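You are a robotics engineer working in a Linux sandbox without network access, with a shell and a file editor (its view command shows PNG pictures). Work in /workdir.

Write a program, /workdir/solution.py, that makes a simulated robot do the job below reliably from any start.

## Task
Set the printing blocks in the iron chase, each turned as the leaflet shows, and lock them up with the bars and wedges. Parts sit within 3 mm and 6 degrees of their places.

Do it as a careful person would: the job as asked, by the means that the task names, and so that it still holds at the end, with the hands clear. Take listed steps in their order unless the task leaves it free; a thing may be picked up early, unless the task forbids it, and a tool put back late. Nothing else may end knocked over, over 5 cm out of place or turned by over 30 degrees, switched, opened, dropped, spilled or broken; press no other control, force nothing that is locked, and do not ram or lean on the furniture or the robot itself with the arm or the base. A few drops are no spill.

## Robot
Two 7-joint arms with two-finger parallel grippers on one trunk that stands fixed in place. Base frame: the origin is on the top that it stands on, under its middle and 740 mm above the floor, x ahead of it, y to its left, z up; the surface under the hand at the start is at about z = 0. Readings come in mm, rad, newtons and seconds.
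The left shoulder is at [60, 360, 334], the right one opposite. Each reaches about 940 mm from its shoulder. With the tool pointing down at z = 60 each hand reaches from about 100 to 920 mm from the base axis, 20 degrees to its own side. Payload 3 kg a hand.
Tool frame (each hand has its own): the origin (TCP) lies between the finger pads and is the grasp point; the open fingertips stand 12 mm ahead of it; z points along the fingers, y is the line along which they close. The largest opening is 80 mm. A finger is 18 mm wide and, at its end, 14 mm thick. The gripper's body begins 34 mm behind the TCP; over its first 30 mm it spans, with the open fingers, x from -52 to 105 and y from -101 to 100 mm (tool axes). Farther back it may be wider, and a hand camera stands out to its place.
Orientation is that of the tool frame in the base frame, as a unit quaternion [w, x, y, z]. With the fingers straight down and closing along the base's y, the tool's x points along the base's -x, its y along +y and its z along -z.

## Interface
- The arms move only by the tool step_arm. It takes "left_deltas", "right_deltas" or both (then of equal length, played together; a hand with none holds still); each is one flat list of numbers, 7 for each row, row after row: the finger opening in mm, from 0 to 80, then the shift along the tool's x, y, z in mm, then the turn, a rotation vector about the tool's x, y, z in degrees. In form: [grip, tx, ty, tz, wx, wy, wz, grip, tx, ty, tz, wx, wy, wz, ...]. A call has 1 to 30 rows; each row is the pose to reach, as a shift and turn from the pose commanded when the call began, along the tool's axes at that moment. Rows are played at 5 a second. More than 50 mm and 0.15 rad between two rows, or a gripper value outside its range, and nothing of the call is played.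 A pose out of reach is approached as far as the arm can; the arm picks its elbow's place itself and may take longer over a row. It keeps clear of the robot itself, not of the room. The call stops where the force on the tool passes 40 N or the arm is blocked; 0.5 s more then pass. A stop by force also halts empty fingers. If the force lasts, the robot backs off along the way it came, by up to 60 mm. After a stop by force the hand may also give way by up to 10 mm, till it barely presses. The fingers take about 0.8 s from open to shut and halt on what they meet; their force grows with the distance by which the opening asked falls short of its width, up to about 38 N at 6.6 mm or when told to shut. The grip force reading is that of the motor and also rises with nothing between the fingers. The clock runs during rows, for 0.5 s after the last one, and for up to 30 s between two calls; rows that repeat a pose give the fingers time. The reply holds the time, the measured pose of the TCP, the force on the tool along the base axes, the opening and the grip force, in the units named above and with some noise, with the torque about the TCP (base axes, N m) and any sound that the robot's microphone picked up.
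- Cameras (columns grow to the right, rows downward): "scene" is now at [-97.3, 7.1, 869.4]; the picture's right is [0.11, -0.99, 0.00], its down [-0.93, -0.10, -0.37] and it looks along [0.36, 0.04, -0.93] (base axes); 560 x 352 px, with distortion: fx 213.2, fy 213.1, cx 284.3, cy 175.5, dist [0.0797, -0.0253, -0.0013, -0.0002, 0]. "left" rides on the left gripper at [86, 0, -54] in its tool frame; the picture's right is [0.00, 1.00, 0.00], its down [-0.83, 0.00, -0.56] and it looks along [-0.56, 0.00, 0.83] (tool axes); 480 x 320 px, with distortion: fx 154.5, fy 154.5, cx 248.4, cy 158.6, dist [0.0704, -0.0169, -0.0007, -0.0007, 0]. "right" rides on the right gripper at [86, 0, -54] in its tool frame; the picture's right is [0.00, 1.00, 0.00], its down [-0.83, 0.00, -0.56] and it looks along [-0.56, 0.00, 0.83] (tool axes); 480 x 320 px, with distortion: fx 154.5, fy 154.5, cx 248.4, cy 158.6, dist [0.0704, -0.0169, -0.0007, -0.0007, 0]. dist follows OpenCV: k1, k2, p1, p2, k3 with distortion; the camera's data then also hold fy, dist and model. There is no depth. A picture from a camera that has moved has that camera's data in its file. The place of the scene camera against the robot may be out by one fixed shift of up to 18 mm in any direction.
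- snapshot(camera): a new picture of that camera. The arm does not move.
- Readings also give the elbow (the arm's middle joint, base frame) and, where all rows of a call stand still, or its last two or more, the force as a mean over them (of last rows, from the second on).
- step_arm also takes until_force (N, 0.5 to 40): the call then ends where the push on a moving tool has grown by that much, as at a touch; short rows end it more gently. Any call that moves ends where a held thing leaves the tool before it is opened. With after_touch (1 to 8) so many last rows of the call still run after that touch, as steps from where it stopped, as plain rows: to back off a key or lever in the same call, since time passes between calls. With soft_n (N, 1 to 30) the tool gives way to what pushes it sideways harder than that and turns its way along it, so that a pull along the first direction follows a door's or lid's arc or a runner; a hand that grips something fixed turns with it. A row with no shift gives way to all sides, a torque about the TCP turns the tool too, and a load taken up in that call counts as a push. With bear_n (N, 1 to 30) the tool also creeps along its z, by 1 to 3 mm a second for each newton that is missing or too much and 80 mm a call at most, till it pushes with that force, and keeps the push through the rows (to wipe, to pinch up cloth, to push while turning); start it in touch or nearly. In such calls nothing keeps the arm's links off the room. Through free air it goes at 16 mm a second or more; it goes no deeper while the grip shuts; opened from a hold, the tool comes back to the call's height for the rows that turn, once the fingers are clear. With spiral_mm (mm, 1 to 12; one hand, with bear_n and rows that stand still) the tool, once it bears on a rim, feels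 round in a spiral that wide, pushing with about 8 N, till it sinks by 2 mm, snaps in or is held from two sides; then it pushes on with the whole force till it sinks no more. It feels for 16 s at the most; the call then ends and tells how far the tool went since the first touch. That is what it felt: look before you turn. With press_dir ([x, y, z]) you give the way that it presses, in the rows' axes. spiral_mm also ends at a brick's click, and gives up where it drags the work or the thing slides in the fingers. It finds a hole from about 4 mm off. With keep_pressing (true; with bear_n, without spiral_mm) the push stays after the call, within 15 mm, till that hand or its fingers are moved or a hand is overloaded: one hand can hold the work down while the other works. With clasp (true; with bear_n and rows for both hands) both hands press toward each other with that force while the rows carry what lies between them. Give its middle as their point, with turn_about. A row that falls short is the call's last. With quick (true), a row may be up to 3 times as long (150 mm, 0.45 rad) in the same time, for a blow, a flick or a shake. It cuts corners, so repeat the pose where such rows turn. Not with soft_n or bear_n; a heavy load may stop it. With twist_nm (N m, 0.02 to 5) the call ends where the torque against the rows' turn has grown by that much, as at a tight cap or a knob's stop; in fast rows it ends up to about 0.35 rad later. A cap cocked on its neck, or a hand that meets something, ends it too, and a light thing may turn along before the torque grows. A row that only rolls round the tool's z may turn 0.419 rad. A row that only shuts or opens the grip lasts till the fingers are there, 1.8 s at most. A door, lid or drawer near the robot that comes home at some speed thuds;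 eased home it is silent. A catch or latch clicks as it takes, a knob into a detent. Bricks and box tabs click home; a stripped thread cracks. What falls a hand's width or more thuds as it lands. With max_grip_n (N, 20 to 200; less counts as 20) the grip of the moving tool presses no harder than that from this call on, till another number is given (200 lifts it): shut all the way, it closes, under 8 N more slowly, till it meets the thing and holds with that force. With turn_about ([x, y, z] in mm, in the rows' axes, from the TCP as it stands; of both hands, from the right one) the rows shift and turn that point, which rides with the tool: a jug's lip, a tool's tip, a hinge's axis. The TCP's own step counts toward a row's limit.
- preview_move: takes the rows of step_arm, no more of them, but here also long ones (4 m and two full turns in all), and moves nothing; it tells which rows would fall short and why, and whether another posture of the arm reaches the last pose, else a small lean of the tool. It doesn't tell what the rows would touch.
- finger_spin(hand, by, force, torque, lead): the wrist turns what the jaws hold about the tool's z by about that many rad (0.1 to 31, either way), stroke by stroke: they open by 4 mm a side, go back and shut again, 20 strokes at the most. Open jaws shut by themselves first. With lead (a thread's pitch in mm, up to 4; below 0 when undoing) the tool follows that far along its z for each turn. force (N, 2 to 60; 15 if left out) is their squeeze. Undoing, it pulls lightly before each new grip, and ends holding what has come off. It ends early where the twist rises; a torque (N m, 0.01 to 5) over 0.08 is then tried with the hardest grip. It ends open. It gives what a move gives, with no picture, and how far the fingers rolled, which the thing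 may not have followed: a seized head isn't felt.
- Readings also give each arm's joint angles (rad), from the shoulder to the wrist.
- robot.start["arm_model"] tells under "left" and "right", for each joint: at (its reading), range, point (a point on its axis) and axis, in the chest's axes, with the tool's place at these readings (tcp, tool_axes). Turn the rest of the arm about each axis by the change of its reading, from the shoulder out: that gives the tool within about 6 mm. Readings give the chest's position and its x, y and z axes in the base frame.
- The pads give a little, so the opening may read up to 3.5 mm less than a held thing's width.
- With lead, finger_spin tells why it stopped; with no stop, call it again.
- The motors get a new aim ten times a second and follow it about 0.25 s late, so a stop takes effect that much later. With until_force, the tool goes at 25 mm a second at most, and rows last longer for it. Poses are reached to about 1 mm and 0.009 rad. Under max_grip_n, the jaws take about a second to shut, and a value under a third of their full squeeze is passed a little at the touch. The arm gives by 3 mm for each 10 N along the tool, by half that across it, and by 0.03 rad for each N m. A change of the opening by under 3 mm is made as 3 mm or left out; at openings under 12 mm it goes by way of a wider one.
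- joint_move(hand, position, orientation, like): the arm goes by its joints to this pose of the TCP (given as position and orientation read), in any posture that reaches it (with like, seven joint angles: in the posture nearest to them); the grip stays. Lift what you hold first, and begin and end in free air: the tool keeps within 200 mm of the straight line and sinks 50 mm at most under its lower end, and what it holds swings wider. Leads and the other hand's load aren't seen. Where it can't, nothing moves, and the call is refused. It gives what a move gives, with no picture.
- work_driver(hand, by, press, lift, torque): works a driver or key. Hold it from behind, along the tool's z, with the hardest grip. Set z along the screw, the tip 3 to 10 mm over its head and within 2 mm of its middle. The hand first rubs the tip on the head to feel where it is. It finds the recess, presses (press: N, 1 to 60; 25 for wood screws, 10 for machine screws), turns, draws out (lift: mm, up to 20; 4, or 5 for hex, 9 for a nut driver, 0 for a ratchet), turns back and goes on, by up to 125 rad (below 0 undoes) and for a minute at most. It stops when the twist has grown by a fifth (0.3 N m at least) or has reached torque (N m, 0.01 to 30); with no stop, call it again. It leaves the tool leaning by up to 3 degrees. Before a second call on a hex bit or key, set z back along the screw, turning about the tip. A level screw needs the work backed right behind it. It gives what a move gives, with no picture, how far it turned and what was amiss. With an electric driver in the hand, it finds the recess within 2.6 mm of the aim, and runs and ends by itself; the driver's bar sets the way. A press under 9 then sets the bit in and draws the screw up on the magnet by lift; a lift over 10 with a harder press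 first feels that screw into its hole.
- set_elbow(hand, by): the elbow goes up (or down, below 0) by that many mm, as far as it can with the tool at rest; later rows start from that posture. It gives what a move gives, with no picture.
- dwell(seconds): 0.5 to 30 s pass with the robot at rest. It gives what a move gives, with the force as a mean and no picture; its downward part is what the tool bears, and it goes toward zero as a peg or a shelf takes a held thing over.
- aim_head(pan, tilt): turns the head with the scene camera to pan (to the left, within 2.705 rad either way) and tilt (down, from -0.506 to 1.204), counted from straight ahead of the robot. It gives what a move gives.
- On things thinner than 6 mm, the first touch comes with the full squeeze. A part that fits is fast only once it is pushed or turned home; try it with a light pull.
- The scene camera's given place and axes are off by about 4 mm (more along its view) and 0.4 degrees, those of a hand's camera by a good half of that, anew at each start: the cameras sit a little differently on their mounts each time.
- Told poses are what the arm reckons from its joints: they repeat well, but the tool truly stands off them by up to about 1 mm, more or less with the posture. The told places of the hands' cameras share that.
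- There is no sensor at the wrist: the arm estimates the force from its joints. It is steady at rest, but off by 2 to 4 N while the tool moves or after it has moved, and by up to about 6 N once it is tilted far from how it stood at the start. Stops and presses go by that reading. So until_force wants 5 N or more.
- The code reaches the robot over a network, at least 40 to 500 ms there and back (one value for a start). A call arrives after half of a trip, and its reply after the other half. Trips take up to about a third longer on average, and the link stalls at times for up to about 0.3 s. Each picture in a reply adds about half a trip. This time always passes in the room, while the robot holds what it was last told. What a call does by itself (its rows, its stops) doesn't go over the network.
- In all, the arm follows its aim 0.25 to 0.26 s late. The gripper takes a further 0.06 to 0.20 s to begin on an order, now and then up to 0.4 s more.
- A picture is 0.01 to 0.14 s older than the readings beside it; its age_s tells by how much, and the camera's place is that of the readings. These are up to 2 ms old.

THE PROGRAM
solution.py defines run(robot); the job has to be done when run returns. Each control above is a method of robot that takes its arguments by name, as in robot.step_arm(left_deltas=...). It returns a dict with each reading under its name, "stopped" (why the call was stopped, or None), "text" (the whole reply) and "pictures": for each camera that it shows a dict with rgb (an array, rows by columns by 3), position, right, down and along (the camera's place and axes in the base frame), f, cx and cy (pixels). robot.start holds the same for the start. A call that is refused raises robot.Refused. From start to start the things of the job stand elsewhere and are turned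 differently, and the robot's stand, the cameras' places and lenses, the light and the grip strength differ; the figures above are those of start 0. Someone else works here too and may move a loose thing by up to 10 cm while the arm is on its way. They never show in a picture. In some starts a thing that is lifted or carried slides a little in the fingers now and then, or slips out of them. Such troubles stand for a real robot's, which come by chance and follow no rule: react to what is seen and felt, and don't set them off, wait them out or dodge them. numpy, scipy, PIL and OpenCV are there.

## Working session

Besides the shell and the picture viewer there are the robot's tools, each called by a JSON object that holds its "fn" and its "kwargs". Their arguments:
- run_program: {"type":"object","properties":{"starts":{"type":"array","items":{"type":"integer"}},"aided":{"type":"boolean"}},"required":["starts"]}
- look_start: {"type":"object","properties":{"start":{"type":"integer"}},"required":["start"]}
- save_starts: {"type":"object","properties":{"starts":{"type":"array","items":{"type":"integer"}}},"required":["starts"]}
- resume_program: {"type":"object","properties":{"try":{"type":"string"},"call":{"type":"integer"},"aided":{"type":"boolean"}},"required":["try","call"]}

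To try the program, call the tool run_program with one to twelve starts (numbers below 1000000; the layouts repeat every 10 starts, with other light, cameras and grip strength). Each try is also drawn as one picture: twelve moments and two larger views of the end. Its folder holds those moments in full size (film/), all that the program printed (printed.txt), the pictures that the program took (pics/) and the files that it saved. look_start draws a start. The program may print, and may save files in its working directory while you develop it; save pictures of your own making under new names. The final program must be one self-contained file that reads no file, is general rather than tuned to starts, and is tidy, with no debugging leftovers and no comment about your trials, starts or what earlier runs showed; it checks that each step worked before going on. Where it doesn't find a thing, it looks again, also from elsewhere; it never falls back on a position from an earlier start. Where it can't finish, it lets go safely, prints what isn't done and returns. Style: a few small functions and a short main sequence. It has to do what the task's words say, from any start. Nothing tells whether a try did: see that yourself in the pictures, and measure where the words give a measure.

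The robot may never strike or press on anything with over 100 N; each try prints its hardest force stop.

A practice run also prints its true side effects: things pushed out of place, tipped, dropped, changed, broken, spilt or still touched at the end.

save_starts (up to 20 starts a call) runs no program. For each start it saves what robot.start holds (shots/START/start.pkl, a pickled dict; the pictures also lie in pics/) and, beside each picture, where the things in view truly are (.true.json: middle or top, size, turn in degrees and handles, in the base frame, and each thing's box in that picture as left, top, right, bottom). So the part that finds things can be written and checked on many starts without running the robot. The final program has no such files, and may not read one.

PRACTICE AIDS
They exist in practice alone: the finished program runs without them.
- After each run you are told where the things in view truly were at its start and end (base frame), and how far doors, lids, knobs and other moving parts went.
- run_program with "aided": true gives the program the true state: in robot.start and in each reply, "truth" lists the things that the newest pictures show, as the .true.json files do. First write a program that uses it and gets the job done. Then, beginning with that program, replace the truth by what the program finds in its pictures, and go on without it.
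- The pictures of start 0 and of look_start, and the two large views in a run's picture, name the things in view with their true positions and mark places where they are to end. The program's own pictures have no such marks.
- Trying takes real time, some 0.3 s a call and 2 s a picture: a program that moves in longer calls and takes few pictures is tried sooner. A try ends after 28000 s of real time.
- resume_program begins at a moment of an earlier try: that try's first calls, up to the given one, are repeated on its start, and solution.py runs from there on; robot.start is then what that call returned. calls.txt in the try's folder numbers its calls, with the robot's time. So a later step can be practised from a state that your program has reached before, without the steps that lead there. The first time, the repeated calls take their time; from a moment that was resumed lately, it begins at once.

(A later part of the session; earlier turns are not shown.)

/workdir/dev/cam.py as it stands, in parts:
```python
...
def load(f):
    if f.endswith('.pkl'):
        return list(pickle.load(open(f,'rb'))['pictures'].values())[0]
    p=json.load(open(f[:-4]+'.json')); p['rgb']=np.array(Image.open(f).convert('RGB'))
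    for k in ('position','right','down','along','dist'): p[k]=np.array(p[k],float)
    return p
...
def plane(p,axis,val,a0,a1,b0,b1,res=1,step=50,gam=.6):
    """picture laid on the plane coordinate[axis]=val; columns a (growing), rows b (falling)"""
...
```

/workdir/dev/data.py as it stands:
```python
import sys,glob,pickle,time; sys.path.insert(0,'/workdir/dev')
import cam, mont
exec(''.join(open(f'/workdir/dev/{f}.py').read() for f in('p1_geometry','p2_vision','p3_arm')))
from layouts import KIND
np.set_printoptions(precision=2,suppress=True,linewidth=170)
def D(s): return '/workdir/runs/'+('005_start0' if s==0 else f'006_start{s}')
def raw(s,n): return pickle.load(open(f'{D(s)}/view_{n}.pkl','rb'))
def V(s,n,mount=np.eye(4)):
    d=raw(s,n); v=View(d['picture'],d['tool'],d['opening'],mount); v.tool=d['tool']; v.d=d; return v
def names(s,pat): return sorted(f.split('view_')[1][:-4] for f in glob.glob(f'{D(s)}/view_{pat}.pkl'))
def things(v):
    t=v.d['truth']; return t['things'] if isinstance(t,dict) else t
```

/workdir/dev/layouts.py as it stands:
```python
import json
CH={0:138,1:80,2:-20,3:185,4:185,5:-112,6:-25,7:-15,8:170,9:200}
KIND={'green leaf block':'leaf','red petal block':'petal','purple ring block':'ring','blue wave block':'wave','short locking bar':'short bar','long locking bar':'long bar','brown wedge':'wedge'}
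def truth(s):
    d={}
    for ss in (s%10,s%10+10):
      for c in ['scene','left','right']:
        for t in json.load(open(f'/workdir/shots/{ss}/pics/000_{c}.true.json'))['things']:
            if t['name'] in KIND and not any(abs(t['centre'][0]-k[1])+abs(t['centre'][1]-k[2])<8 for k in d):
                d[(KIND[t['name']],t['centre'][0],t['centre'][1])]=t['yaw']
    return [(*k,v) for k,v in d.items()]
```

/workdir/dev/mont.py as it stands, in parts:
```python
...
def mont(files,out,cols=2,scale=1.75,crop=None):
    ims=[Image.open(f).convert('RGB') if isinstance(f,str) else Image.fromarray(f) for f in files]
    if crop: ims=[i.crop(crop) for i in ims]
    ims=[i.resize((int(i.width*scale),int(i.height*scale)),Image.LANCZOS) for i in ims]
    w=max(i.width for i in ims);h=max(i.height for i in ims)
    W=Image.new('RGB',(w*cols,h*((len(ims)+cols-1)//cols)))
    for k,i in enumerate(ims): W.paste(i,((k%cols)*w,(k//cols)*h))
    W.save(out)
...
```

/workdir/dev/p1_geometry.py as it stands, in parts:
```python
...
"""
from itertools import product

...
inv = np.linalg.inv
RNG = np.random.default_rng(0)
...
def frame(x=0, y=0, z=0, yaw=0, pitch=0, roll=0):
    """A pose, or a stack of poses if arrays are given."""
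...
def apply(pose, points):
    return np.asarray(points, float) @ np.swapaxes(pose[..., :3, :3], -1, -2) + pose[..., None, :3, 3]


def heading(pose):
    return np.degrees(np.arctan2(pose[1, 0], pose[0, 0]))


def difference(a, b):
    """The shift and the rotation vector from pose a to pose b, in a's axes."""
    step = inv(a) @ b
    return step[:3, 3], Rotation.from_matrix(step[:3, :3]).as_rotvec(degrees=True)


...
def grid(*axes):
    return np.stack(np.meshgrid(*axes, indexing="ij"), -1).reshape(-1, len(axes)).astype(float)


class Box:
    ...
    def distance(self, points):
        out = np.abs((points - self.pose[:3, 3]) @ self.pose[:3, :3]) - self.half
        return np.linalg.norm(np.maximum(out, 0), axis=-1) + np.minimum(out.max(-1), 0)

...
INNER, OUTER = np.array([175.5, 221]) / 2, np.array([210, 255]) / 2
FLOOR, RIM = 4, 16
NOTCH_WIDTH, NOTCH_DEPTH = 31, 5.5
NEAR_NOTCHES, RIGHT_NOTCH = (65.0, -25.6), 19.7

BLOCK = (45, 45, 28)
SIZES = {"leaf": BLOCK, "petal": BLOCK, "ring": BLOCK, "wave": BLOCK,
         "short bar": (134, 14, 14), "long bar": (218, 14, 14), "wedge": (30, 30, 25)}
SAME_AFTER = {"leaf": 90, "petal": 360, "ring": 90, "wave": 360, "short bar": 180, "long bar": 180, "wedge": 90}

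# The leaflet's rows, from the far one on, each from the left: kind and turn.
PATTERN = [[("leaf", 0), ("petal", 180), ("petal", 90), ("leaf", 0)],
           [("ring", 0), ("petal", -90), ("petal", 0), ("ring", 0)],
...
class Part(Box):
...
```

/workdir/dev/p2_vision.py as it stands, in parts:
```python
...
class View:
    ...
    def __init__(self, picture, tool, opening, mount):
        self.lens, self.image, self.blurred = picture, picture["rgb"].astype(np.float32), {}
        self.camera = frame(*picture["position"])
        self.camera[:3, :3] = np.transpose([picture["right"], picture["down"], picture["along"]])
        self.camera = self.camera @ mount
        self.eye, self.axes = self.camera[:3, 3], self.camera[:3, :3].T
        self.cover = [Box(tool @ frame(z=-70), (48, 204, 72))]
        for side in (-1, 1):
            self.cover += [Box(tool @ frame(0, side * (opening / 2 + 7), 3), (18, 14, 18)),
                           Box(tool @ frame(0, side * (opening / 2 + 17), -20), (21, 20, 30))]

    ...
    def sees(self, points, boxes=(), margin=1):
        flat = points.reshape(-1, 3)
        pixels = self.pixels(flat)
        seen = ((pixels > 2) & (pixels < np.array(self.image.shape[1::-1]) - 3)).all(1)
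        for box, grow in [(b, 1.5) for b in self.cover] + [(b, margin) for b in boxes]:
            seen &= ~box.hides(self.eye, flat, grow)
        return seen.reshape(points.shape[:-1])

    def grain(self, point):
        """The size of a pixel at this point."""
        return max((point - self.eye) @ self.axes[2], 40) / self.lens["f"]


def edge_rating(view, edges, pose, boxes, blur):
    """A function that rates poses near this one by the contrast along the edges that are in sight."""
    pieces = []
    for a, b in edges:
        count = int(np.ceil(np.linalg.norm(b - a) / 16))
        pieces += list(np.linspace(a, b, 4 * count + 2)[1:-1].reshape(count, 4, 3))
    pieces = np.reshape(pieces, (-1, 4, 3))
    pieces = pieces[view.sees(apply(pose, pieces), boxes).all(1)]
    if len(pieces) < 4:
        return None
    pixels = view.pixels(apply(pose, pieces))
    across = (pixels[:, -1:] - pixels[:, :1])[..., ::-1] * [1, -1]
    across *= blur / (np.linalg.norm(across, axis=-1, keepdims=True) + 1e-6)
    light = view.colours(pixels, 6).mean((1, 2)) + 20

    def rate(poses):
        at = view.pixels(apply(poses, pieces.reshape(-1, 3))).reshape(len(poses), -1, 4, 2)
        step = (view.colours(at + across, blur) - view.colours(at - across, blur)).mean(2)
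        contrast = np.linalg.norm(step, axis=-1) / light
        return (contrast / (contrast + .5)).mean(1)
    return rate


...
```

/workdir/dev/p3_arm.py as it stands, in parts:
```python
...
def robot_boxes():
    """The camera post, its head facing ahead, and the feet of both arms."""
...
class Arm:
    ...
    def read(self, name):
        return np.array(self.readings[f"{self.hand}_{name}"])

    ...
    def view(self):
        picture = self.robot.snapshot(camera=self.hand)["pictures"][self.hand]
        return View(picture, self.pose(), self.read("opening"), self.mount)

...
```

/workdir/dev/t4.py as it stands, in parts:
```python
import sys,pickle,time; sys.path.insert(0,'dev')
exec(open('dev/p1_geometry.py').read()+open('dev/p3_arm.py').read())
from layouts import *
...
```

View /workdir/v/a.png

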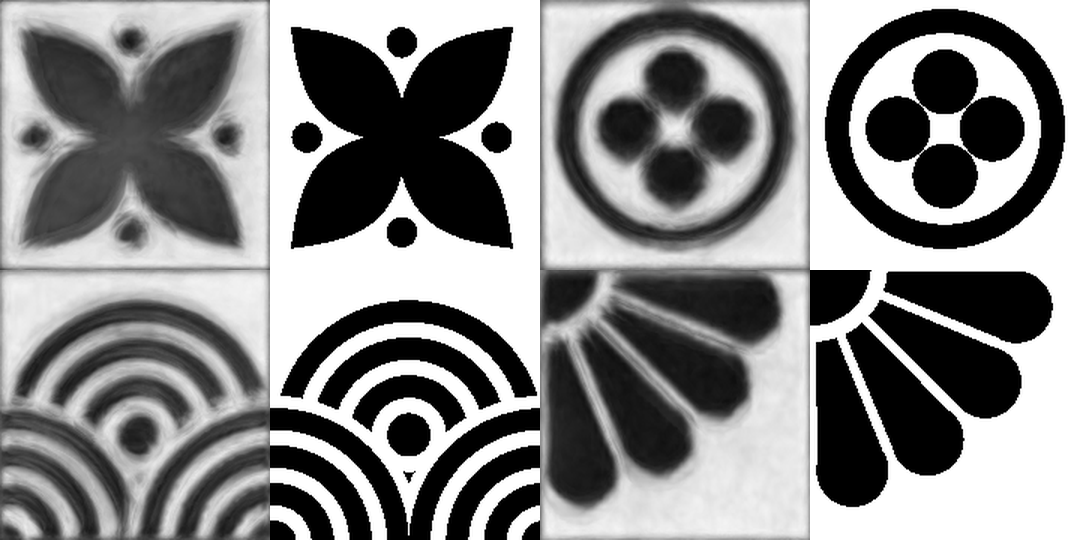

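```bash
cd /workdir; python - <<'E'
s=open('dev/p2_vision.py').read()
s=s[:s.index('def edge_rating')]
s=s.replace('''    def grain(self, point):''','''    def plane(self, xs, ys, z, blur):
        """The colours on a level grid, and its points."""
        points = grid(xs, ys, [z]).reshape(len(xs), len(ys), 3)
        return self.colours(self.pixels(points), blur), points

    def grain(self, point):''')
s+='''def warmth(colours):
    """Below 0 on the blue table, about 0 on iron and paper, well above on wood."""
    return (colours[..., 0] - colours[..., 2]) / (colours[..., 0] + colours[..., 2] + 10)


def ink(kind, x, y):
    """Where a block's face is inked."""
    big, small = np.maximum(abs(x), abs(y)), np.minimum(abs(x), abs(y))
    if kind == "leaf":
        leaves = big - small < 9.5 * np.sin(np.pi * np.minimum((big + small + 3) / 40, 1))
        return leaves | (np.hypot(big - 15.8, small) < 2.5)
    if kind == "ring":
        return (abs(np.hypot(x, y) - 18) < 2) | (np.hypot(big - 7.9, small) < 5.3)
    if kind == "wave":
        lower = np.hypot(x + 22.7, abs(y) - 22.5)
        radius = np.where(lower < 24.4, lower, np.hypot(x + 5, y))
        return (radius < 22.5) & (radius % 6.3 < 3.7)
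    radius, off = np.hypot(x - 22.7, y - 22.7), abs(np.arctan2(22.7 - y, 22.7 - x) % (np.pi / 8) - np.pi / 16)
    along, across = radius * np.cos(off) - 34.8, radius * np.sin(off)
    return (radius < 9.9) | (radius > 12.6) & (along < 0) & (across < 6 + .19 * along) | (np.hypot(along, across) < 6)


def face_shade(kind, points, blur):
    """How light a block's face is at these points, when blurred by so many mm."""
    x, y = np.mgrid[-32:32.1:.5, -32:32.1:.5]
    shade = np.where(np.maximum(abs(x), abs(y)) > 22.5, .1, 1. - ink(kind, x, y))
    return ndimage.map_coordinates(ndimage.gaussian_filter(shade, 2 * blur), (points[..., :2].T + 32) * 2, order=1).T


def print_rating(view, kind, pose, boxes, blur):
    """A function that rates poses of a block near this one by the likeness of its print."""
    points = grid(np.linspace(-21, 21, 24), np.linspace(-21, 21, 24), [13.5])
    points = points[view.sees(apply(pose, points), boxes)]
    if len(points) < 350:
        return None

    def level(values):
        values = values - values.mean(-1, keepdims=True)
        return values / (np.linalg.norm(values, axis=-1, keepdims=True) + .5)
    wanted = level(np.log(face_shade(kind, points, np.hypot(blur, .7) * view.grain(pose[:3, 3])) + .5))
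    return lambda poses: level(np.log(view.colours(view.pixels(apply(poses, points)), blur)[..., 1] + 10)) @ wanted


def chase_edges(eye):
    """The chase's outer edge, and the top and foot of the inner walls that face the eye."""
    (x, y), half, deep = INNER, NOTCH_WIDTH / 2, NOTCH_DEPTH
    line = [(x, y), (-x, y)]
    for at in NEAR_NOTCHES:
        line += [(-x, at + half), (-x - deep, at + half), (-x - deep, at - half), (-x, at - half)]
    line += [(-x, -y), (RIGHT_NOTCH - half, -y), (RIGHT_NOTCH - half, -y - deep),
             (RIGHT_NOTCH + half, -y - deep), (RIGHT_NOTCH + half, -y), (x, -y), (x, y)]
    edges = []
    for a, b in zip(np.array(line), np.array(line[1:])):
        inward = (b - a)[::-1] * [-1, 1] / np.linalg.norm(b - a)
        if inward @ (eye[:2] - a) > .15 * eye[2]:
            edges += [(np.r_[a, z], np.r_[b, z]) for z in (FLOOR, RIM)]
    corners = np.c_[OUTER * [(1, 1), (-1, 1), (-1, -1), (1, -1), (1, 1)], np.full(5, RIM)]
    return edges + list(zip(corners, corners[1:]))


def box_edges(size, eye):
    """The edges of a box's faces that face the eye."""
    edges = []
    for a, b in combinations(grid(*[(-1, 1)] * 3) * size / 2, 2):
        if (a != b).sum() == 1 and ((eye - a) * np.sign(a))[a == b].max() > .1 * np.linalg.norm(eye):
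            edges.append((a, b))
    return edges


def edge_rating(view, kind, pose, boxes, blur):
    """A function that rates poses near this one by the contrast along the edges that are in sight."""
    eye, pieces = apply(inv(pose), [view.eye])[0], []
    for a, b in chase_edges(eye) if kind == "chase" else box_edges(SIZES[kind], eye):
        count = int(np.ceil(np.sqrt(np.linalg.norm(b - a) / 6)))
        pieces += list(np.linspace(a, b, 4 * count + 2)[1:-1].reshape(count, 4, 3))
    pieces = np.reshape(pieces, (-1, 4, 3))
    pieces = pieces[view.sees(apply(pose, pieces), boxes).all(1)]
    if len(pieces) < 6:
        return None
    pixels = view.pixels(apply(pose, pieces))
    across = (pixels[:, -1:] - pixels[:, :1])[..., ::-1] * [1, -1]
    across *= blur / (np.linalg.norm(across, axis=-1, keepdims=True) + 1e-6)
    light = view.colours(pixels, 6).mean((1, 2)) + 20

    def rate(poses):
        at = view.pixels(apply(poses, pieces.reshape(-1, 3))).reshape(len(poses), -1, 4, 2)
        step = (view.colours(at + across, blur) - view.colours(at - across, blur)).mean(2)
        contrast = np.linalg.norm(step, axis=-1) / light
        return (contrast / (contrast + .5)).mean(1)
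    return rate


def climb(rate, spread, rounds, count=80):
    """The best rated values within about this spread, and their rating."""
    tries = RNG.uniform(-1, 1, (4 * count, len(spread))) * spread
    for _ in range(rounds):
        ratings = rate(tries)
        best = tries[np.argsort(-ratings)[:count // 6]]
        mix = RNG.normal(size=(count, len(best))) / np.sqrt(len(best))
        tries = np.vstack([best[:1], best[:4].mean(0) + 1.2 * mix @ (best - best[0])])
    return best[0], ratings.max()


def fit(view, kind, pose, boxes, slack):
    """The pose that the view shows within the slack (x, y, z, yaw, pitch, roll) of this one, and its rating."""
    rating, slack = 0, np.array(slack, float)
    rater = print_rating if kind in BLOCKS else edge_rating
    for blur, spread in ((2.0, slack), (1.0, np.minimum(slack, 2.5))):
        rate = rater(view, kind, pose, boxes, blur if rater is edge_rating else blur - .6)
        if not rate:
            return pose, 0
        best, rating = climb(lambda tries: rate(pose @ frame(*tries.T)), spread, 9)
        pose = pose @ frame(*best)
    return pose, rating


def find_chase(view):
    """The chase in a view from high up: grey where the table around it is blue."""
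    colours, points = view.plane(np.arange(100, 510, 2), np.arange(-450, 450, 2), RIM, 1)
    grey = np.clip(warmth(colours), -.2, -.02)
    likeness = ndimage.uniform_filter(grey, OUTER.astype(int)) - .9 * ndimage.uniform_filter(grey, OUTER.astype(int) + 12)
    x, y, _ = points.reshape(-1, 3)[likeness.argmax()]
    return fit(view, "chase", frame(x, y), (), (4, 4, 0, 6, 0, 0))


def calibrate(views, chase):
    """The correction of a camera's mount, and the chase's pose, that agree best with views from all round."""
    mount = np.eye(4)
    for blur, spread in ((2.5, (5, 5, 5, 0, 0, 0, 7, 7, 3)), (1.5, (2,) * 3 + (0,) * 3 + (2, 2, 1)), (1, (.7,) * 3 + (.3,) * 3 + (.5, .5, .3))):
        raters = [(edge_rating(view, "chase", chase, (), blur), view.camera) for view in views]

        def rate(tries):
            mounts, poses = mount @ frame(*tries[:, :6].T), chase @ frame(tries[:, 6], tries[:, 7], 0, tries[:, 8])
            return np.mean([rater(camera @ inv(camera @ mounts) @ poses) for rater, camera in raters], 0)
        best, rating = climb(rate, spread, 20, 120)
        mount, chase = mount @ frame(*best[:6]), chase @ frame(best[6], best[7], 0, best[8])
    return mount, chase, rating


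def find_blocks(view, xs, ys, boxes):
    """Guesses of blocks on a 2 mm grid, by the likeness of their prints."""
    colours, points = view.plane(xs, ys, 28, 1)
    picture, seen = np.log(colours[..., 1] + 10), view.sees(points[::4, ::4], boxes)
    patch = grid(np.arange(-26, 27, 2), np.arange(-26, 27, 2), [0]).reshape(27, 27, 3)
    guesses = [(kind, yaw) for kind in BLOCKS for yaw in range(0, SAME_AFTER[kind], 10)]
    likeness = np.array([cv2.matchTemplate(picture, np.float32(np.log(face_shade(kind, apply(frame(yaw=-yaw), patch), 2.5) + .5)),
                                           cv2.TM_CCOEFF_NORMED) for kind, yaw in guesses])
    best = likeness.max(0)
    for i, j in np.argwhere((best == ndimage.maximum_filter(best, 11)) & (best > .5)):
        if seen[(i + 13) // 4, (j + 13) // 4]:
            kind, yaw = guesses[likeness[:, i, j].argmax()]
            yield Part(kind, frame(xs[i + 13], ys[j + 13], 14, yaw)), best[i, j]
'''
open('dev/p2_vision.py','w').write(s)
s=open('dev/p1_geometry.py').read()
s=s.replace('import product','import combinations, product')
s=s.replace('''BLOCK = (45, 45, 28)
SIZES = {"leaf": BLOCK, "petal": BLOCK, "ring": BLOCK, "wave": BLOCK,
         "short bar": (134, 14, 14), "long bar": (218, 14, 14), "wedge": (30, 30, 25)}''','''BLOCKS = ("leaf", "petal", "ring", "wave")
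SIZES = {"short bar": (134, 14, 14), "long bar": (218, 14, 14), "wedge": (30, 30, 25), **dict.fromkeys(BLOCKS, (45, 45, 28))}''')
open('dev/p1_geometry.py','w').write(s)
E
cat > /tmp/m.py <<'E'
exec(open('dev/data.py').read())
CAL={}
for s in range(10):
    t=time.time(); P,r=find_chase(V(s,'mid0')); print(s,'spot',P[:2,3],'%.2f r %.2f  %.1fs'%(heading(P),r,time.time()-t))
    for h in('left','right'):
        vs=[V(s,n) for n in names(s,f'cal_{h}*')]
        if len(vs)<3: continue
        for rep in range(2):
            t=time.time(); m,C,r=calibrate(vs,P); print('   ',h,len(vs),np.r_[difference(np.eye(4),m)],C[:2,3],'%.2f r %.4f  %.1fs'%(heading(C),r,time.time()-t))
        CAL[s,h]=m,C
pickle.dump(CAL,open('/tmp/cal.pkl','wb'))
E
python /tmp/m.py
```

```text
0 spot [301.82 138.4 ] 0.23 r 0.45  0.1s
    left 4 [-1.    1.57  0.21  0.29  0.27 -0.03] [306.45 139.58] 0.21 r 0.4828  1.9s
    left 4 [-0.5   1.61  0.23  0.3   0.06  0.3 ] [306.48 139.57] -0.16 r 0.4828  1.9s
    right 4 [-0.15  1.18 -0.28  0.38 -0.11  0.06] [307.03 138.8 ] -0.02 r 0.5034  1.8s
    right 4 [ 0.37  1.19 -0.3   0.38 -0.3   0.34] [307.05 138.8 ] -0.35 r 0.5034  1.9s
1 spot [299.65  90.03] -0.00 r 0.42  0.1s
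    left 4 [ 0.11 -0.81  0.59 -0.3  -0.59  0.92] [306.43  89.31] -1.05 r 0.4807  1.9s
    left 4 [-1.11 -0.92  0.55 -0.33 -0.14  0.28] [306.46  89.35] -0.29 r 0.4808  1.8s
    right 4 [ 0.29 -3.27  1.5  -0.03  0.04  0.17] [306.85  89.38] -0.26 r 0.5156  1.8s
    right 4 [ 1.61 -3.35  1.49 -0.05 -0.47  0.96] [306.84  89.36] -1.22 r 0.5156  1.8s
2 spot [301.86 -14.49] 0.09 r 0.40  0.1s
    left 4 [ 0.1   0.06 -0.15 -0.01 -0.07  0.14] [306.63 -10.11] -0.21 r 0.4978  1.7s
    left 4 [-0.69  0.05 -0.35  0.01  0.24 -0.25] [306.53 -10.25] 0.22 r 0.4978  1.7s
    right 4 [-0.24 -0.62  0.6  -0.16 -0.11  0.02] [306.39  -9.4 ] -0.19 r 0.5242  1.8s
    right 4 [-0.27 -0.6   0.61 -0.15 -0.11  0.06] [306.42  -9.4 ] -0.24 r 0.5242  2.0s
3 spot [300.24 186.69] -0.10 r 0.38  0.1s
    right 4 [ 2.1  -3.19  2.92 -0.06  0.13 -0.06] [306.37 189.93] 0.21 r 0.5123  2.1s
    right 4 [ 2.56 -3.1   2.91 -0.04 -0.05  0.25] [306.42 189.9 ] -0.16 r 0.5123  1.8s
4 spot [304.93 189.9 ] -0.22 r 0.38  0.1s
    right 4 [ 2.21 -1.57  3.1  -0.15 -0.21  0.18] [306.19 189.39] -0.37 r 0.4828  1.9s
    right 4 [ 2.41 -1.56  3.05 -0.14 -0.28  0.29] [306.2  189.39] -0.51 r 0.4827  1.9s
5 spot [500.74 241.11] 6.35 r 0.13  0.1sTraceback (most recent call last):
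  File "/tmp/m.py", line 9, in <module>
    t=time.time(); m,C,r=calibrate(vs,P); print('   ',h,len(vs),np.r_[difference(np.eye(4),m)],C[:2,3],'%.2f r %.4f  %.1fs'%(heading(C),r,time.time()-t))
                         ~~~~~~~~~^^^^^^
  File "<string>", line 295, in calibrate
  File "<string>", line 257, in climb
  File "<string>", line 294, in rate
TypeError: 'NoneType' object is not callable
```

```bash
cd /workdir; python - <<'E'
s=open('dev/p2_vision.py').read()
a=s.index('def find_chase'); b=s.index('def find_blocks')
s=s[:a]+'''def find_chase(view):
    """The chase's pose, and its rating, in a view from high up: it is grey where the table around it is blue."""
    colours, points = view.plane(np.arange(90, 520, 2), np.arange(-450, 450, 2), RIM, 1)
    grey = np.clip(warmth(colours) - np.median(warmth(colours)), 0, .1)
    shape = np.pad(np.ones(OUTER.astype(int), np.float32), 10)
    _, _, _, (j, i) = cv2.minMaxLoc(cv2.matchTemplate(grey, shape, cv2.TM_CCOEFF))
    x, y, _ = points[i + len(shape) // 2, j + len(shape.T) // 2]
    return fit(view, "chase", frame(x, y), (), (4, 4, 0, 6, 0, 0))


def calibrate(views, chase):
    """The correction of a camera's mount, and the chase's pose, that agree best with views from all round."""
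    mount = np.eye(4)
    for blur, mm, tilt in ((2.5, 6, 0), (1.5, 2, 0), (1, .7, .3)):
        raters = [(edge_rating(view, "chase", chase, (), blur), view.tool) for view in views]

        def poses(values):
            x, y, z, pitch, roll, *place = values.T
            return mount @ frame(x, y, z, 0, pitch, roll), chase @ frame(place[0], place[1], 0, place[2])

        def rate(tries):
            mounts, chases = poses(tries)
            return np.mean([rater(tool @ inv(tool @ mounts) @ chases) for rater, tool in raters], 0)
        best, rating = climb(rate, (mm, mm, mm, tilt, tilt, mm, mm, mm / 2), 20, 120)
        mount, chase = poses(best)
    return mount, chase, rating


'''+s[b:]
s=s.replace('''        self.camera = frame(*picture["position"])
        self.camera[:3, :3] = np.transpose([picture["right"], picture["down"], picture["along"]])
        self.camera = self.camera @ mount
        self.eye, self.axes = self.camera[:3, 3], self.camera[:3, :3].T
''','''        self.tool, correction = tool, tool @ mount @ inv(tool)
        self.eye = apply(correction, [picture["position"]])[0]
        self.axes = np.array([picture["right"], picture["down"], picture["along"]]) @ correction[:3, :3].T
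''')
open('dev/p2_vision.py','w').write(s)
E
sed -i 's/for rep in range(2)/for rep in range(1)/' /tmp/m.py; python /tmp/m.py
```

```text
0 spot [301.82 138.4 ] 0.23 r 0.45  0.2s
    left 4 [-1.08 -0.47 -0.26 -0.18  0.28  0.  ] [306.46 139.56] 0.08 r 0.4827  2.1s
    right 4 [-0.4  -0.31 -0.35  0.07  0.36 -0.  ] [307.02 138.8 ] 0.10 r 0.5034  1.9s
1 spot [299.69  93.48] 0.07 r 0.40  0.1s
    left 4 [ 0.14 -1.5   0.5  -0.04 -0.34 -0.  ] [306.46  89.35] 0.04 r 0.4808  1.9s
    right 4 [ 1.8   0.21  3.02 -0.13 -0.01 -0.  ] [306.85  89.37] -0.16 r 0.5156  1.8s
2 spot [301.9  -14.46] 0.06 r 0.40  0.1s
    left 4 [-0.03 -0.1  -0.17 -0.02  0.03  0.  ] [306.61 -10.1 ] -0.07 r 0.4978  2.0s
    right 4 [ 0.08 -0.51  0.62  0.05 -0.17  0.  ] [306.41  -9.4 ] -0.13 r 0.5242  2.0s
3 spot [300.16 186.71] -0.10 r 0.38  0.1s
    right 4 [ 0.89  2.34  4.1  -0.09 -0.04 -0.  ] [306.41 189.92] 0.07 r 0.5119  1.9s
4 spot [304.93 189.87] -0.22 r 0.38  0.1s
    right 4 [-0.62  1.74  3.23  0.06 -0.13  0.  ] [306.12 189.36] -0.11 r 0.4827  2.1s
5 spot [ 301.96 -108.29] 0.53 r 0.40  0.1s
    left 4 [ 0.34 -1.28  0.71  0.15 -0.12  0.  ] [ 306.75 -110.07] 0.20 r 0.4763  1.9s
    right 4 [ 2.77  1.31  0.1  -0.04  0.06  0.  ] [ 305.97 -109.18] 0.25 r 0.5052  1.9s
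6 spot [298.71 -16.55] 0.07 r 0.41  0.2s
    left 4 [-0.51  3.13 -1.86 -0.01 -0.07 -0.  ] [305.61  -9.53] -0.14 r 0.4924  1.9s
    right 4 [-0.54  2.69  2.32 -0.1   0.08  0.  ] [305.54 -11.22] -0.30 r 0.4589  2.0s
7 spot [302.12 -15.76] -0.37 r 0.35  0.2s
    left 4 [-0.33 -0.11  3.97 -0.17  0.07  0.  ] [305.42  -9.83] -0.34 r 0.4796  2.0s
    right 4 [ 0.6   2.23  0.02 -0.05  0.06  0.  ] [305.56 -11.04] -0.27 r 0.4809  2.0s
8 spot [301.25 192.68] -0.30 r 0.42  0.1s
    right 4 [-0.36  1.77 -0.77  0.14 -0.11  0.  ] [306.63 189.15] 0.23 r 0.4623  1.9s
9 spot [303.7  186.62] 0.10 r 0.37  0.2s
    right 4 [-2.23  0.04  6.37 -0.03  0.    0.  ] [305.51 190.93] 0.05 r 0.4818  2.0s
```

```bash
cd /workdir; cat > /tmp/m.py <<'E'
exec(open('dev/data.py').read())
from layouts import truth
TURN={'leaf':0,'ring':0,'wave':90,'petal':-90}
CAL=pickle.load(open('/tmp/cal.pkl','rb'))
good={k:[] for k in BLOCKS}; bad=[]; 
for s in range(10):
    cy=CAL[s,'right'][1][1,3]; T=[]
    for n in ['mid0','mid1','left0','left1','right0','right1']:
        for t in things(V(s,n)):
            if t['name'] in KIND and not any(np.hypot(t['centre'][0]-u[1],t['centre'][1]-u[2])<5 for u in T): T.append((KIND[t['name']],*t['centre'][:2],t['yaw']))
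    found={}
    t0=time.time()
    for n in ['mid0','mid1','left0','left1','right0','right1']:
        v=V(s,n); ey=v.eye[1]
        for p,c in find_blocks(v,np.arange(-80,640,2),np.arange(max(ey-450,cy-590),min(ey+450,cy+590),2),robot_boxes()):
            P,r=fit(v,p.kind,p.pose,robot_boxes(),(4,4,0,12,0,0))
            m=[u for u in T if np.hypot(u[1]-P[0,3],u[2]-P[1,3])<15]
            if m and m[0][0]==p.kind and abs((heading(P)-m[0][3]-TURN[p.kind]+20)%SAME_AFTER[p.kind]-20)<12:
                good[p.kind].append((c,r)); found[m[0]]=max(found.get(m[0],0),r)
            else:
                bad.append((c,r))
                if r>.68: print('  false',s,n,p.kind,P[:2,3],'%.0f %.2f %.2f'%(heading(P),c,r),m)
    print(s,len(T),'%.1fs'%(time.time()-t0),'missing',[u for u in T if u[0] in BLOCKS and u not in found],'worst',sorted((round(float(r),2),u[0]) for u,r in found.items())[:3])
for k,g in good.items(): print(k,len(g),np.percentile(g,[0,10,50,90],axis=0).T)
print(len(bad),np.percentile(bad,[50,90,99,100],axis=0).T)
E
python /tmp/m.py
```

```text
< truncated: earlier output is in /tmp/bash_jobs.1000/1e4eab0bc3bf/stdout >
5.41] 138 0.62 0.77 []
  false 3 mid1 petal [ 521.33 -117.48] 130 0.64 0.75 []
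  false 3 mid1 petal [521.61 -72.89] 134 0.64 0.76 []
  false 3 mid1 petal [520.18 -19.03] 134 0.61 0.78 []
  false 3 mid1 petal [520.11 -18.68] 134 0.61 0.78 []
  false 3 mid1 petal [520.16  23.72] 134 0.61 0.77 []
  false 3 mid1 petal [519.95  55.26] 138 0.62 0.77 []
  false 3 mid1 petal [526.99 211.26] 64 0.61 0.75 []
  false 3 mid1 petal [537.47 295.33] -111 0.66 0.76 []
  false 3 mid1 petal [558.7  151.96] 50 0.63 0.72 []
  false 3 mid1 petal [ 551.48 -159.16] -165 0.71 0.71 []
  false 3 mid1 petal [542.82 446.05] -104 0.68 0.75 []
  false 3 mid1 petal [548.65 218.84] 66 0.61 0.74 []
  false 3 mid1 petal [564.32 310.  ] -107 0.66 0.79 []
  false 3 mid1 petal [558.42 367.78] 78 0.67 0.77 []
  false 3 mid1 petal [571.29 227.9 ] 71 0.65 0.77 []
  false 3 mid1 petal [558.53 151.99] 50 0.60 0.73 []
  false 3 mid1 petal [579.17 435.33] 118 0.56 0.75 []
  false 3 mid1 petal [596.77 189.54] -119 0.61 0.76 []
  false 3 mid1 petal [602.08 129.71] -153 0.74 0.71 []
  false 3 mid1 petal [ 621.76 -183.52] -160 0.65 0.79 []
  false 3 mid1 petal [ 616.32 -102.81] 173 0.72 0.71 []
  false 3 mid1 petal [618.8  -59.06] 103 0.66 0.69 []
  false 3 mid1 petal [619.85 -34.27] 161 0.71 0.71 []
  false 3 mid1 petal [619.11  17.66] 107 0.68 0.71 []
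  false 3 mid1 petal [618.47  42.4 ] 168 0.70 0.71 []
  false 3 mid1 petal [619.43  94.1 ] 111 0.72 0.72 []
  false 3 mid1 petal [615.17 161.97] 62 0.64 0.69 []
  false 3 left0 petal [217.43 364.89] 103 0.59 0.72 []
  false 3 left0 petal [223.73 378.21] 126 0.62 0.73 []
  false 3 left0 petal [224.07 379.67] 134 0.53 0.72 []
  false 3 left0 petal [278.77 554.71] -100 0.74 0.68 []
  false 3 left0 petal [420.11 207.38] 135 0.62 0.68 []
  false 3 left0 petal [431.17 287.65] 153 0.80 0.74 []
  false 3 left0 petal [481.82 559.63] 135 0.62 0.69 []
  false 3 left0 petal [481.79 559.59] 135 0.71 0.69 []
  false 3 left0 petal [485.14 470.85] 133 0.66 0.74 []
  false 3 left0 petal [487.34 432.97] 135 0.66 0.72 []
  false 3 left0 petal [509.02 618.43] -67 0.61 0.73 []
  false 3 left0 petal [522.95 599.48] 50 0.56 0.77 []
  false 3 left0 petal [510.71 534.05] -67 0.62 0.71 []
  false 3 left0 petal [508.93 618.66] -67 0.57 0.73 []
  false 3 left0 petal [510.77 532.99] -61 0.65 0.70 []
  false 3 left0 petal [517.61 401.51] -40 0.67 0.72 []
  false 3 left0 petal [522.21 485.75] 22 0.68 0.71 []
  false 3 left0 petal [526.45 152.26] 152 0.71 0.69 []
  false 3 left0 petal [529.89 633.47] -106 0.55 0.71 []
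  false 3 left0 petal [535.76 415.18] -164 0.62 0.74 []
  false 3 left0 petal [546.05 501.87] 122 0.57 0.74 []
  false 3 left0 petal [538.34 602.03] 55 0.58 0.76 []
  false 3 left0 petal [548.57 523.52] 120 0.60 0.75 []
  false 3 left0 petal [560.6  403.78] -167 0.65 0.76 []
  false 3 left0 petal [567.74 353.03] 127 0.55 0.75 []
  false 3 left0 petal [572.53 378.24] 124 0.56 0.70 []
  false 3 left0 petal [565.51 637.51] -152 0.53 0.69 []
  false 3 left1 petal [444.05 629.16] -57 0.55 0.70 []
  false 3 left1 petal [474.87 523.32] 129 0.66 0.72 []
  false 3 left1 petal [474.71 556.66] 131 0.60 0.74 []
  false 3 left1 petal [483.65 306.92] 121 0.51 0.69 []
  false 3 left1 petal [480.24 462.5 ] 134 0.65 0.74 []
  false 3 left1 petal [481.27 431.79] 134 0.64 0.75 []
  false 3 left1 petal [486.01 312.01] 135 0.66 0.74 []
  false 3 left1 petal [486.2  325.14] 136 0.69 0.73 []
  false 3 left1 petal [488.   205.83] 125 0.69 0.71 []
  false 3 left1 petal [517.75 597.7 ] 55 0.60 0.78 []
  false 3 left1 petal [507.54 530.78] -38 0.59 0.68 []
  false 3 left1 petal [526.69 279.57] -161 0.54 0.75 []
  false 3 left1 petal [518.55 485.55] 27 0.63 0.72 []
  false 3 left1 petal [511.43 391.72] -52 0.64 0.77 []
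  false 3 left1 petal [515.77 165.93] 169 0.72 0.76 []
  false 3 left1 petal [514.99 351.39] -0 0.70 0.75 []
  false 3 left1 petal [517.48 216.26] -6 0.70 0.72 []
  false 3 left1 petal [523.48  83.92] 135 0.60 0.73 []
  false 3 left1 petal [518.76 598.28]
Still running in the background as job /tmp/bash_jobs.1000/1e4eab0bc3bf (pid 2080).
```

```bash
cd /workdir; kill -- -$(cat /tmp/bash_jobs.1000/1e4eab0bc3bf/pid); cat > /tmp/m2.py <<'E'
exec(open('dev/data.py').read())
CAL=pickle.load(open('/tmp/cal.pkl','rb'))
im=np.full((800,1000,3),255,np.uint8); col={'leaf':(0,160,0),'petal':(255,0,0),'ring':(160,0,200),'wave':(0,0,255),'wedge':(90,50,0),'short bar':(230,180,0),'long bar':(230,180,0),'table':(0,200,200)}
def put(k,c,far):
    c=c+8; a,b=np.log(c[0]/c[1]),np.log(c[2]/c[1])
    cv2.circle(im,(int(300+a*400),int(200-b*400)),3,col[k],-1 if far else 1)
for s in range(10):
    for n in names(s,'*'):
        v=V(s,n); far=v.eye[2]>250
        for t in things(v):
            k=KIND.get(t['name'])
            if not k: continue
            w=.35; S=SIZES[k]
            P=frame(*t['centre'],t['yaw']); g=apply(P,grid(np.linspace(-w,w,15)*S[0],np.linspace(-w,w,15)*S[1]*(1 if k in BLOCKS else .3),[S[2]/2]))
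            if v.sees(g,robot_boxes()).all() and (far or np.hypot(*(P[:2,3]-v.tool[:2,3]))<100): put(k,v.colours(v.pixels(g),.5).mean(0),far)
        if far: put('table',np.median(v.plane(np.arange(50,450,10),v.eye[1]+np.arange(-200,200,10),0,1)[0].reshape(-1,3),0),1)
for a in np.arange(-.6,1.8,.2): cv2.putText(im,'%.1f'%a,(int(300+a*400)-10,790),0,.4,(0,0,0)); im[::5,int(300+a*400)]=0
for b in np.arange(-1.4,.5,.2): cv2.putText(im,'%.1f'%b,(0,int(200-b*400)),0,.4,(0,0,0)); im[int(200-b*400),::5]=0
mont.mont([im],'v/a.png',1,1)
E
python /tmp/m2.py
```

```text
(no output)
```

View /workdir/v/a.png

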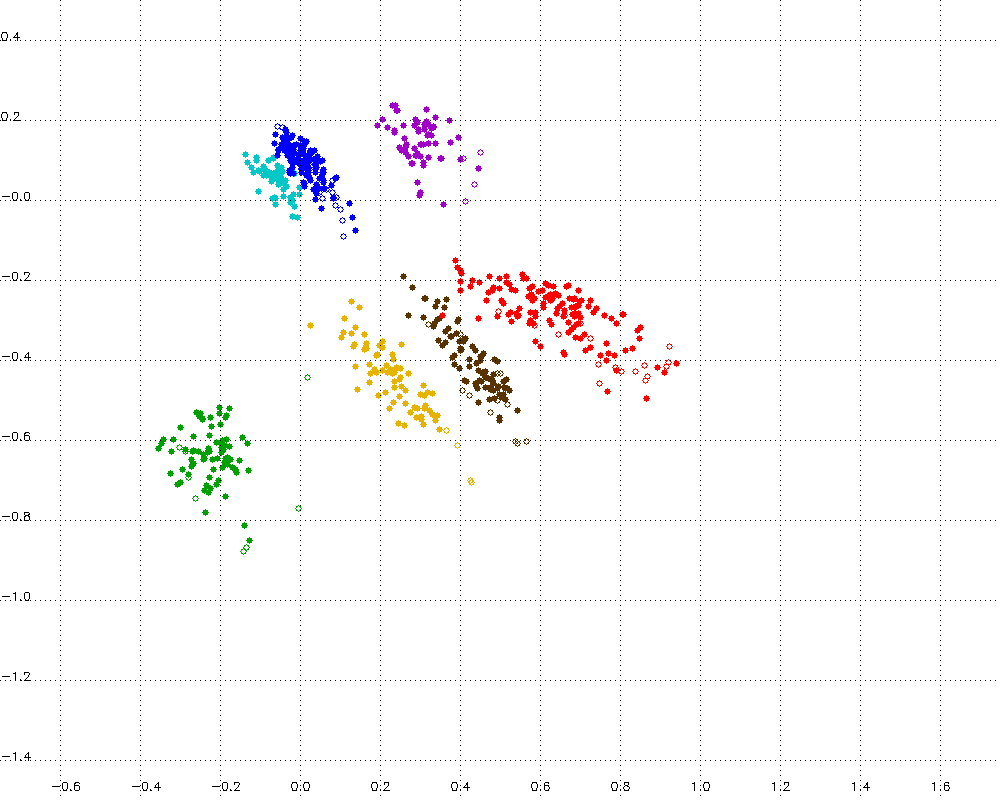

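```bash
cd /workdir; python - <<'E'
s=open('dev/p2_vision.py').read()
s=s[:s.index('def find_blocks')]
s=s.replace('''def warmth(colours):
    """Below 0 on the blue table, about 0 on iron and paper, well above on wood."""
    return (colours[..., 0] - colours[..., 2]) / (colours[..., 0] + colours[..., 2] + 10)
''','''def tint(colours):
    """Hue (green to purple) and warmth (blue to orange); the light changes mostly the warmth."""
    red, green, blue = np.moveaxis(np.log(colours + 8), -1, 0)
    return .8 * red + .6 * blue - 1.4 * green, .6 * red - .8 * blue + .2 * green


def coloured_like(kind, colours):
    hue, warmth = tint(colours)
    (h0, h1), (w0, w1) = TINTS[kind]
    return (h0 < hue) & (hue < h1) & (w0 < warmth) & (warmth < w1)
''')
s=s.replace('''    grey = np.clip(warmth(colours) - np.median(warmth(colours)), 0, .1)
''','''    warmth = tint(colours)[1]
    grey = np.clip(warmth - np.median(warmth), 0, .12)
''')
s+='''def find_leaflets(views, middle):
    """Slanted boxes behind the paper that forward views show, strip by strip."""
    xs, ys = np.arange(OUTER[0] + 15, 450, 2) + middle[0], np.arange(-600, 601, 20) + middle[1]
    feet = []
    for view in views:
        colours, _ = view.plane(xs, ys, 0, .7)
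        light = colours[..., 0] / np.median(colours[:20, :, 0])
        paper = ndimage.minimum_filter1d((light > 1.4) & (abs(tint(colours)[1] - .12) < .18), 4, axis=0)
        feet.append(ndimage.grey_closing(np.where(paper.any(0), xs[paper.argmax(0)] - 4, xs[-1]), 5))
    nearest = np.argmin([abs(ys - view.eye[1]) for view in views], 0)
    return [Box(frame(x, y, pitch=20) @ frame(70, 0, 122), (140, 40, 324))
            for x, y in zip(np.choose(nearest, feet), ys) if x < 650 + 0 * middle[0]]


def guess_blocks(view, kind, xs, ys):
    """Poses on a 2 mm grid where colour and print are roughly those of a block of this kind."""
    colours, _ = view.plane(xs, ys, 28, 1)
    picture, yaws = np.log(colours[..., 1] + 10), np.arange(0, SAME_AFTER[kind], 10)
    patch = grid(np.arange(-26, 27, 2), np.arange(-26, 27, 2), [0]).reshape(27, 27, 3)
    shapes = [np.log(face_shade(kind, apply(frame(yaw=-yaw), patch), 2.5) + .5) for yaw in yaws]
    likeness = np.array([cv2.matchTemplate(picture, np.float32(shape), cv2.TM_CCOEFF_NORMED) for shape in shapes])
    best = likeness.max(0) * coloured_like(kind, cv2.blur(colours, (15, 15))[13:-13, 13:-13])
    return [frame(xs[i + 13], ys[j + 13], 14, yaws[likeness[:, i, j].argmax()])
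            for i, j in np.argwhere((best == ndimage.maximum_filter(best, 15)) & (best > .5))]


def guess_wood(view, kind, xs, ys, boxes):
    """Poses on a 2 mm grid where patches have the colour and roughly the size of a bar or wedge."""
    length, width, height = SIZES[kind]
    colours, points = view.plane(xs, ys, height / 2, .7)
    wood = coloured_like(kind, colours)
    wood[wood] = view.sees(points[wood], boxes, 3)
    patches, count = ndimage.label(ndimage.binary_opening(wood, np.ones((4, 4))))
    for patch in range(1, count + 1):
        centre, sides, turn = cv2.minAreaRect(np.float32(points[patches == patch][:, :2]))
        if .8 * length < max(sides) < length + 2.2 * height and .6 * width < min(sides) < width + 1.6 * height:
            turn += 90 * (sides[1] > sides[0])
            yield from frame(*centre, height / 2, turn + np.arange(0, 90 if kind == "wedge" else 1, 18))


def measure(view, kind, pose, boxes, slack):
    """The part that the view shows near this pose, with a rating that is above 1 where it is surely one."""
    pose, rating = fit(view, kind, pose, boxes, slack)
    part = Part(kind, pose)
    span = np.linspace(-.7, .7, 9)
    top = apply(pose, grid(span, span, [1]) * part.half)
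    seen = view.sees(top, boxes)
    colours = view.colours(view.pixels(top), .7)
    coloured = seen.mean() > .5 and coloured_like(kind, colours[seen].mean(0))
    part.rating = rating / (.6 if kind in BLOCKS else .25) * coloured
    return part


def find_parts(view, kinds, middle, reach, boxes):
    """The parts that a view shows on the table, within a reach (x, y) of a point."""
    xs, ys = (np.arange(-r, r, 2) + m for m, r in zip(middle, reach))
    found = []
    for kind in sorted(kinds, key=lambda kind: kind not in BLOCKS):
        guesses = guess_blocks(view, kind, xs, ys) if kind in BLOCKS else guess_wood(view, kind, xs, ys, boxes + found)
        parts = [measure(view, kind, pose, boxes, (5, 5, 0, 10, 0, 0)) for pose in guesses]
        found = best_apart(found + parts)
    return found


def best_apart(parts):
    """The best rated of these parts, leaving out doubtful ones and those that overlap a better one."""
    kept = []
    for part in sorted(parts, key=lambda part: -part.rating):
        inner = apply(part.pose, grid(np.linspace(-.8, .8, 15), [-.5, .5], [0]) * part.half)
        if part.rating > 1 and all(other.distance(inner).min() > 0 for other in kept):
            kept.append(part)
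    return kept
'''
open('dev/p2_vision.py','w').write(s)
s=open('dev/p1_geometry.py').read()
s=s.replace('''
# The leaflet's rows''','''# The ranges of hue and warmth that a part's top shows.
TINTS = {"leaf": ((-1, -.3), (.1, 1)), "petal": ((.17, .8), (.25, 1.3)), "ring": ((.18, .7), (-.2, .45)),
         "wave": ((-.05, .17), (-.35, .25)), "wedge": ((-.01, .2), (.25, 1.1)),
         "short bar": ((-.25, .02), (.22, 1.1)), "long bar": ((-.25, .02), (.22, 1.1))}

# The leaflet's rows''',1)
open('dev/p1_geometry.py','w').write(s)
E
cat > /tmp/m.py <<'E'
exec(open('dev/data.py').read())
CAL=pickle.load(open('/tmp/cal.pkl','rb'))
ims=[]
for s in range(10):
    C=CAL[s,'right'][1]; vs=[V(s,n) for n in('mid1','left1','right1')]
    B=find_leaflets(vs,C[:2,3]); v=vs[0]; im=cv2.resize(v.lens['rgb'],None,fx=2,fy=2)
    for b in B:
        a=v.pixels(apply(b.pose,[[-70,-10,-122],[-70,10,-122],[-70,0,-122],[-70,0,162]]))*2+.5
        cv2.line(im,a[0].astype(int),a[1].astype(int),(255,0,255),2); cv2.line(im,a[2].astype(int),a[3].astype(int),(0,255,255),1)
    ims.append(im[220:600])
mont.mont(ims,'v/a.png',2,.9)
E
python /tmp/m.py
```

```text
(no output)
```

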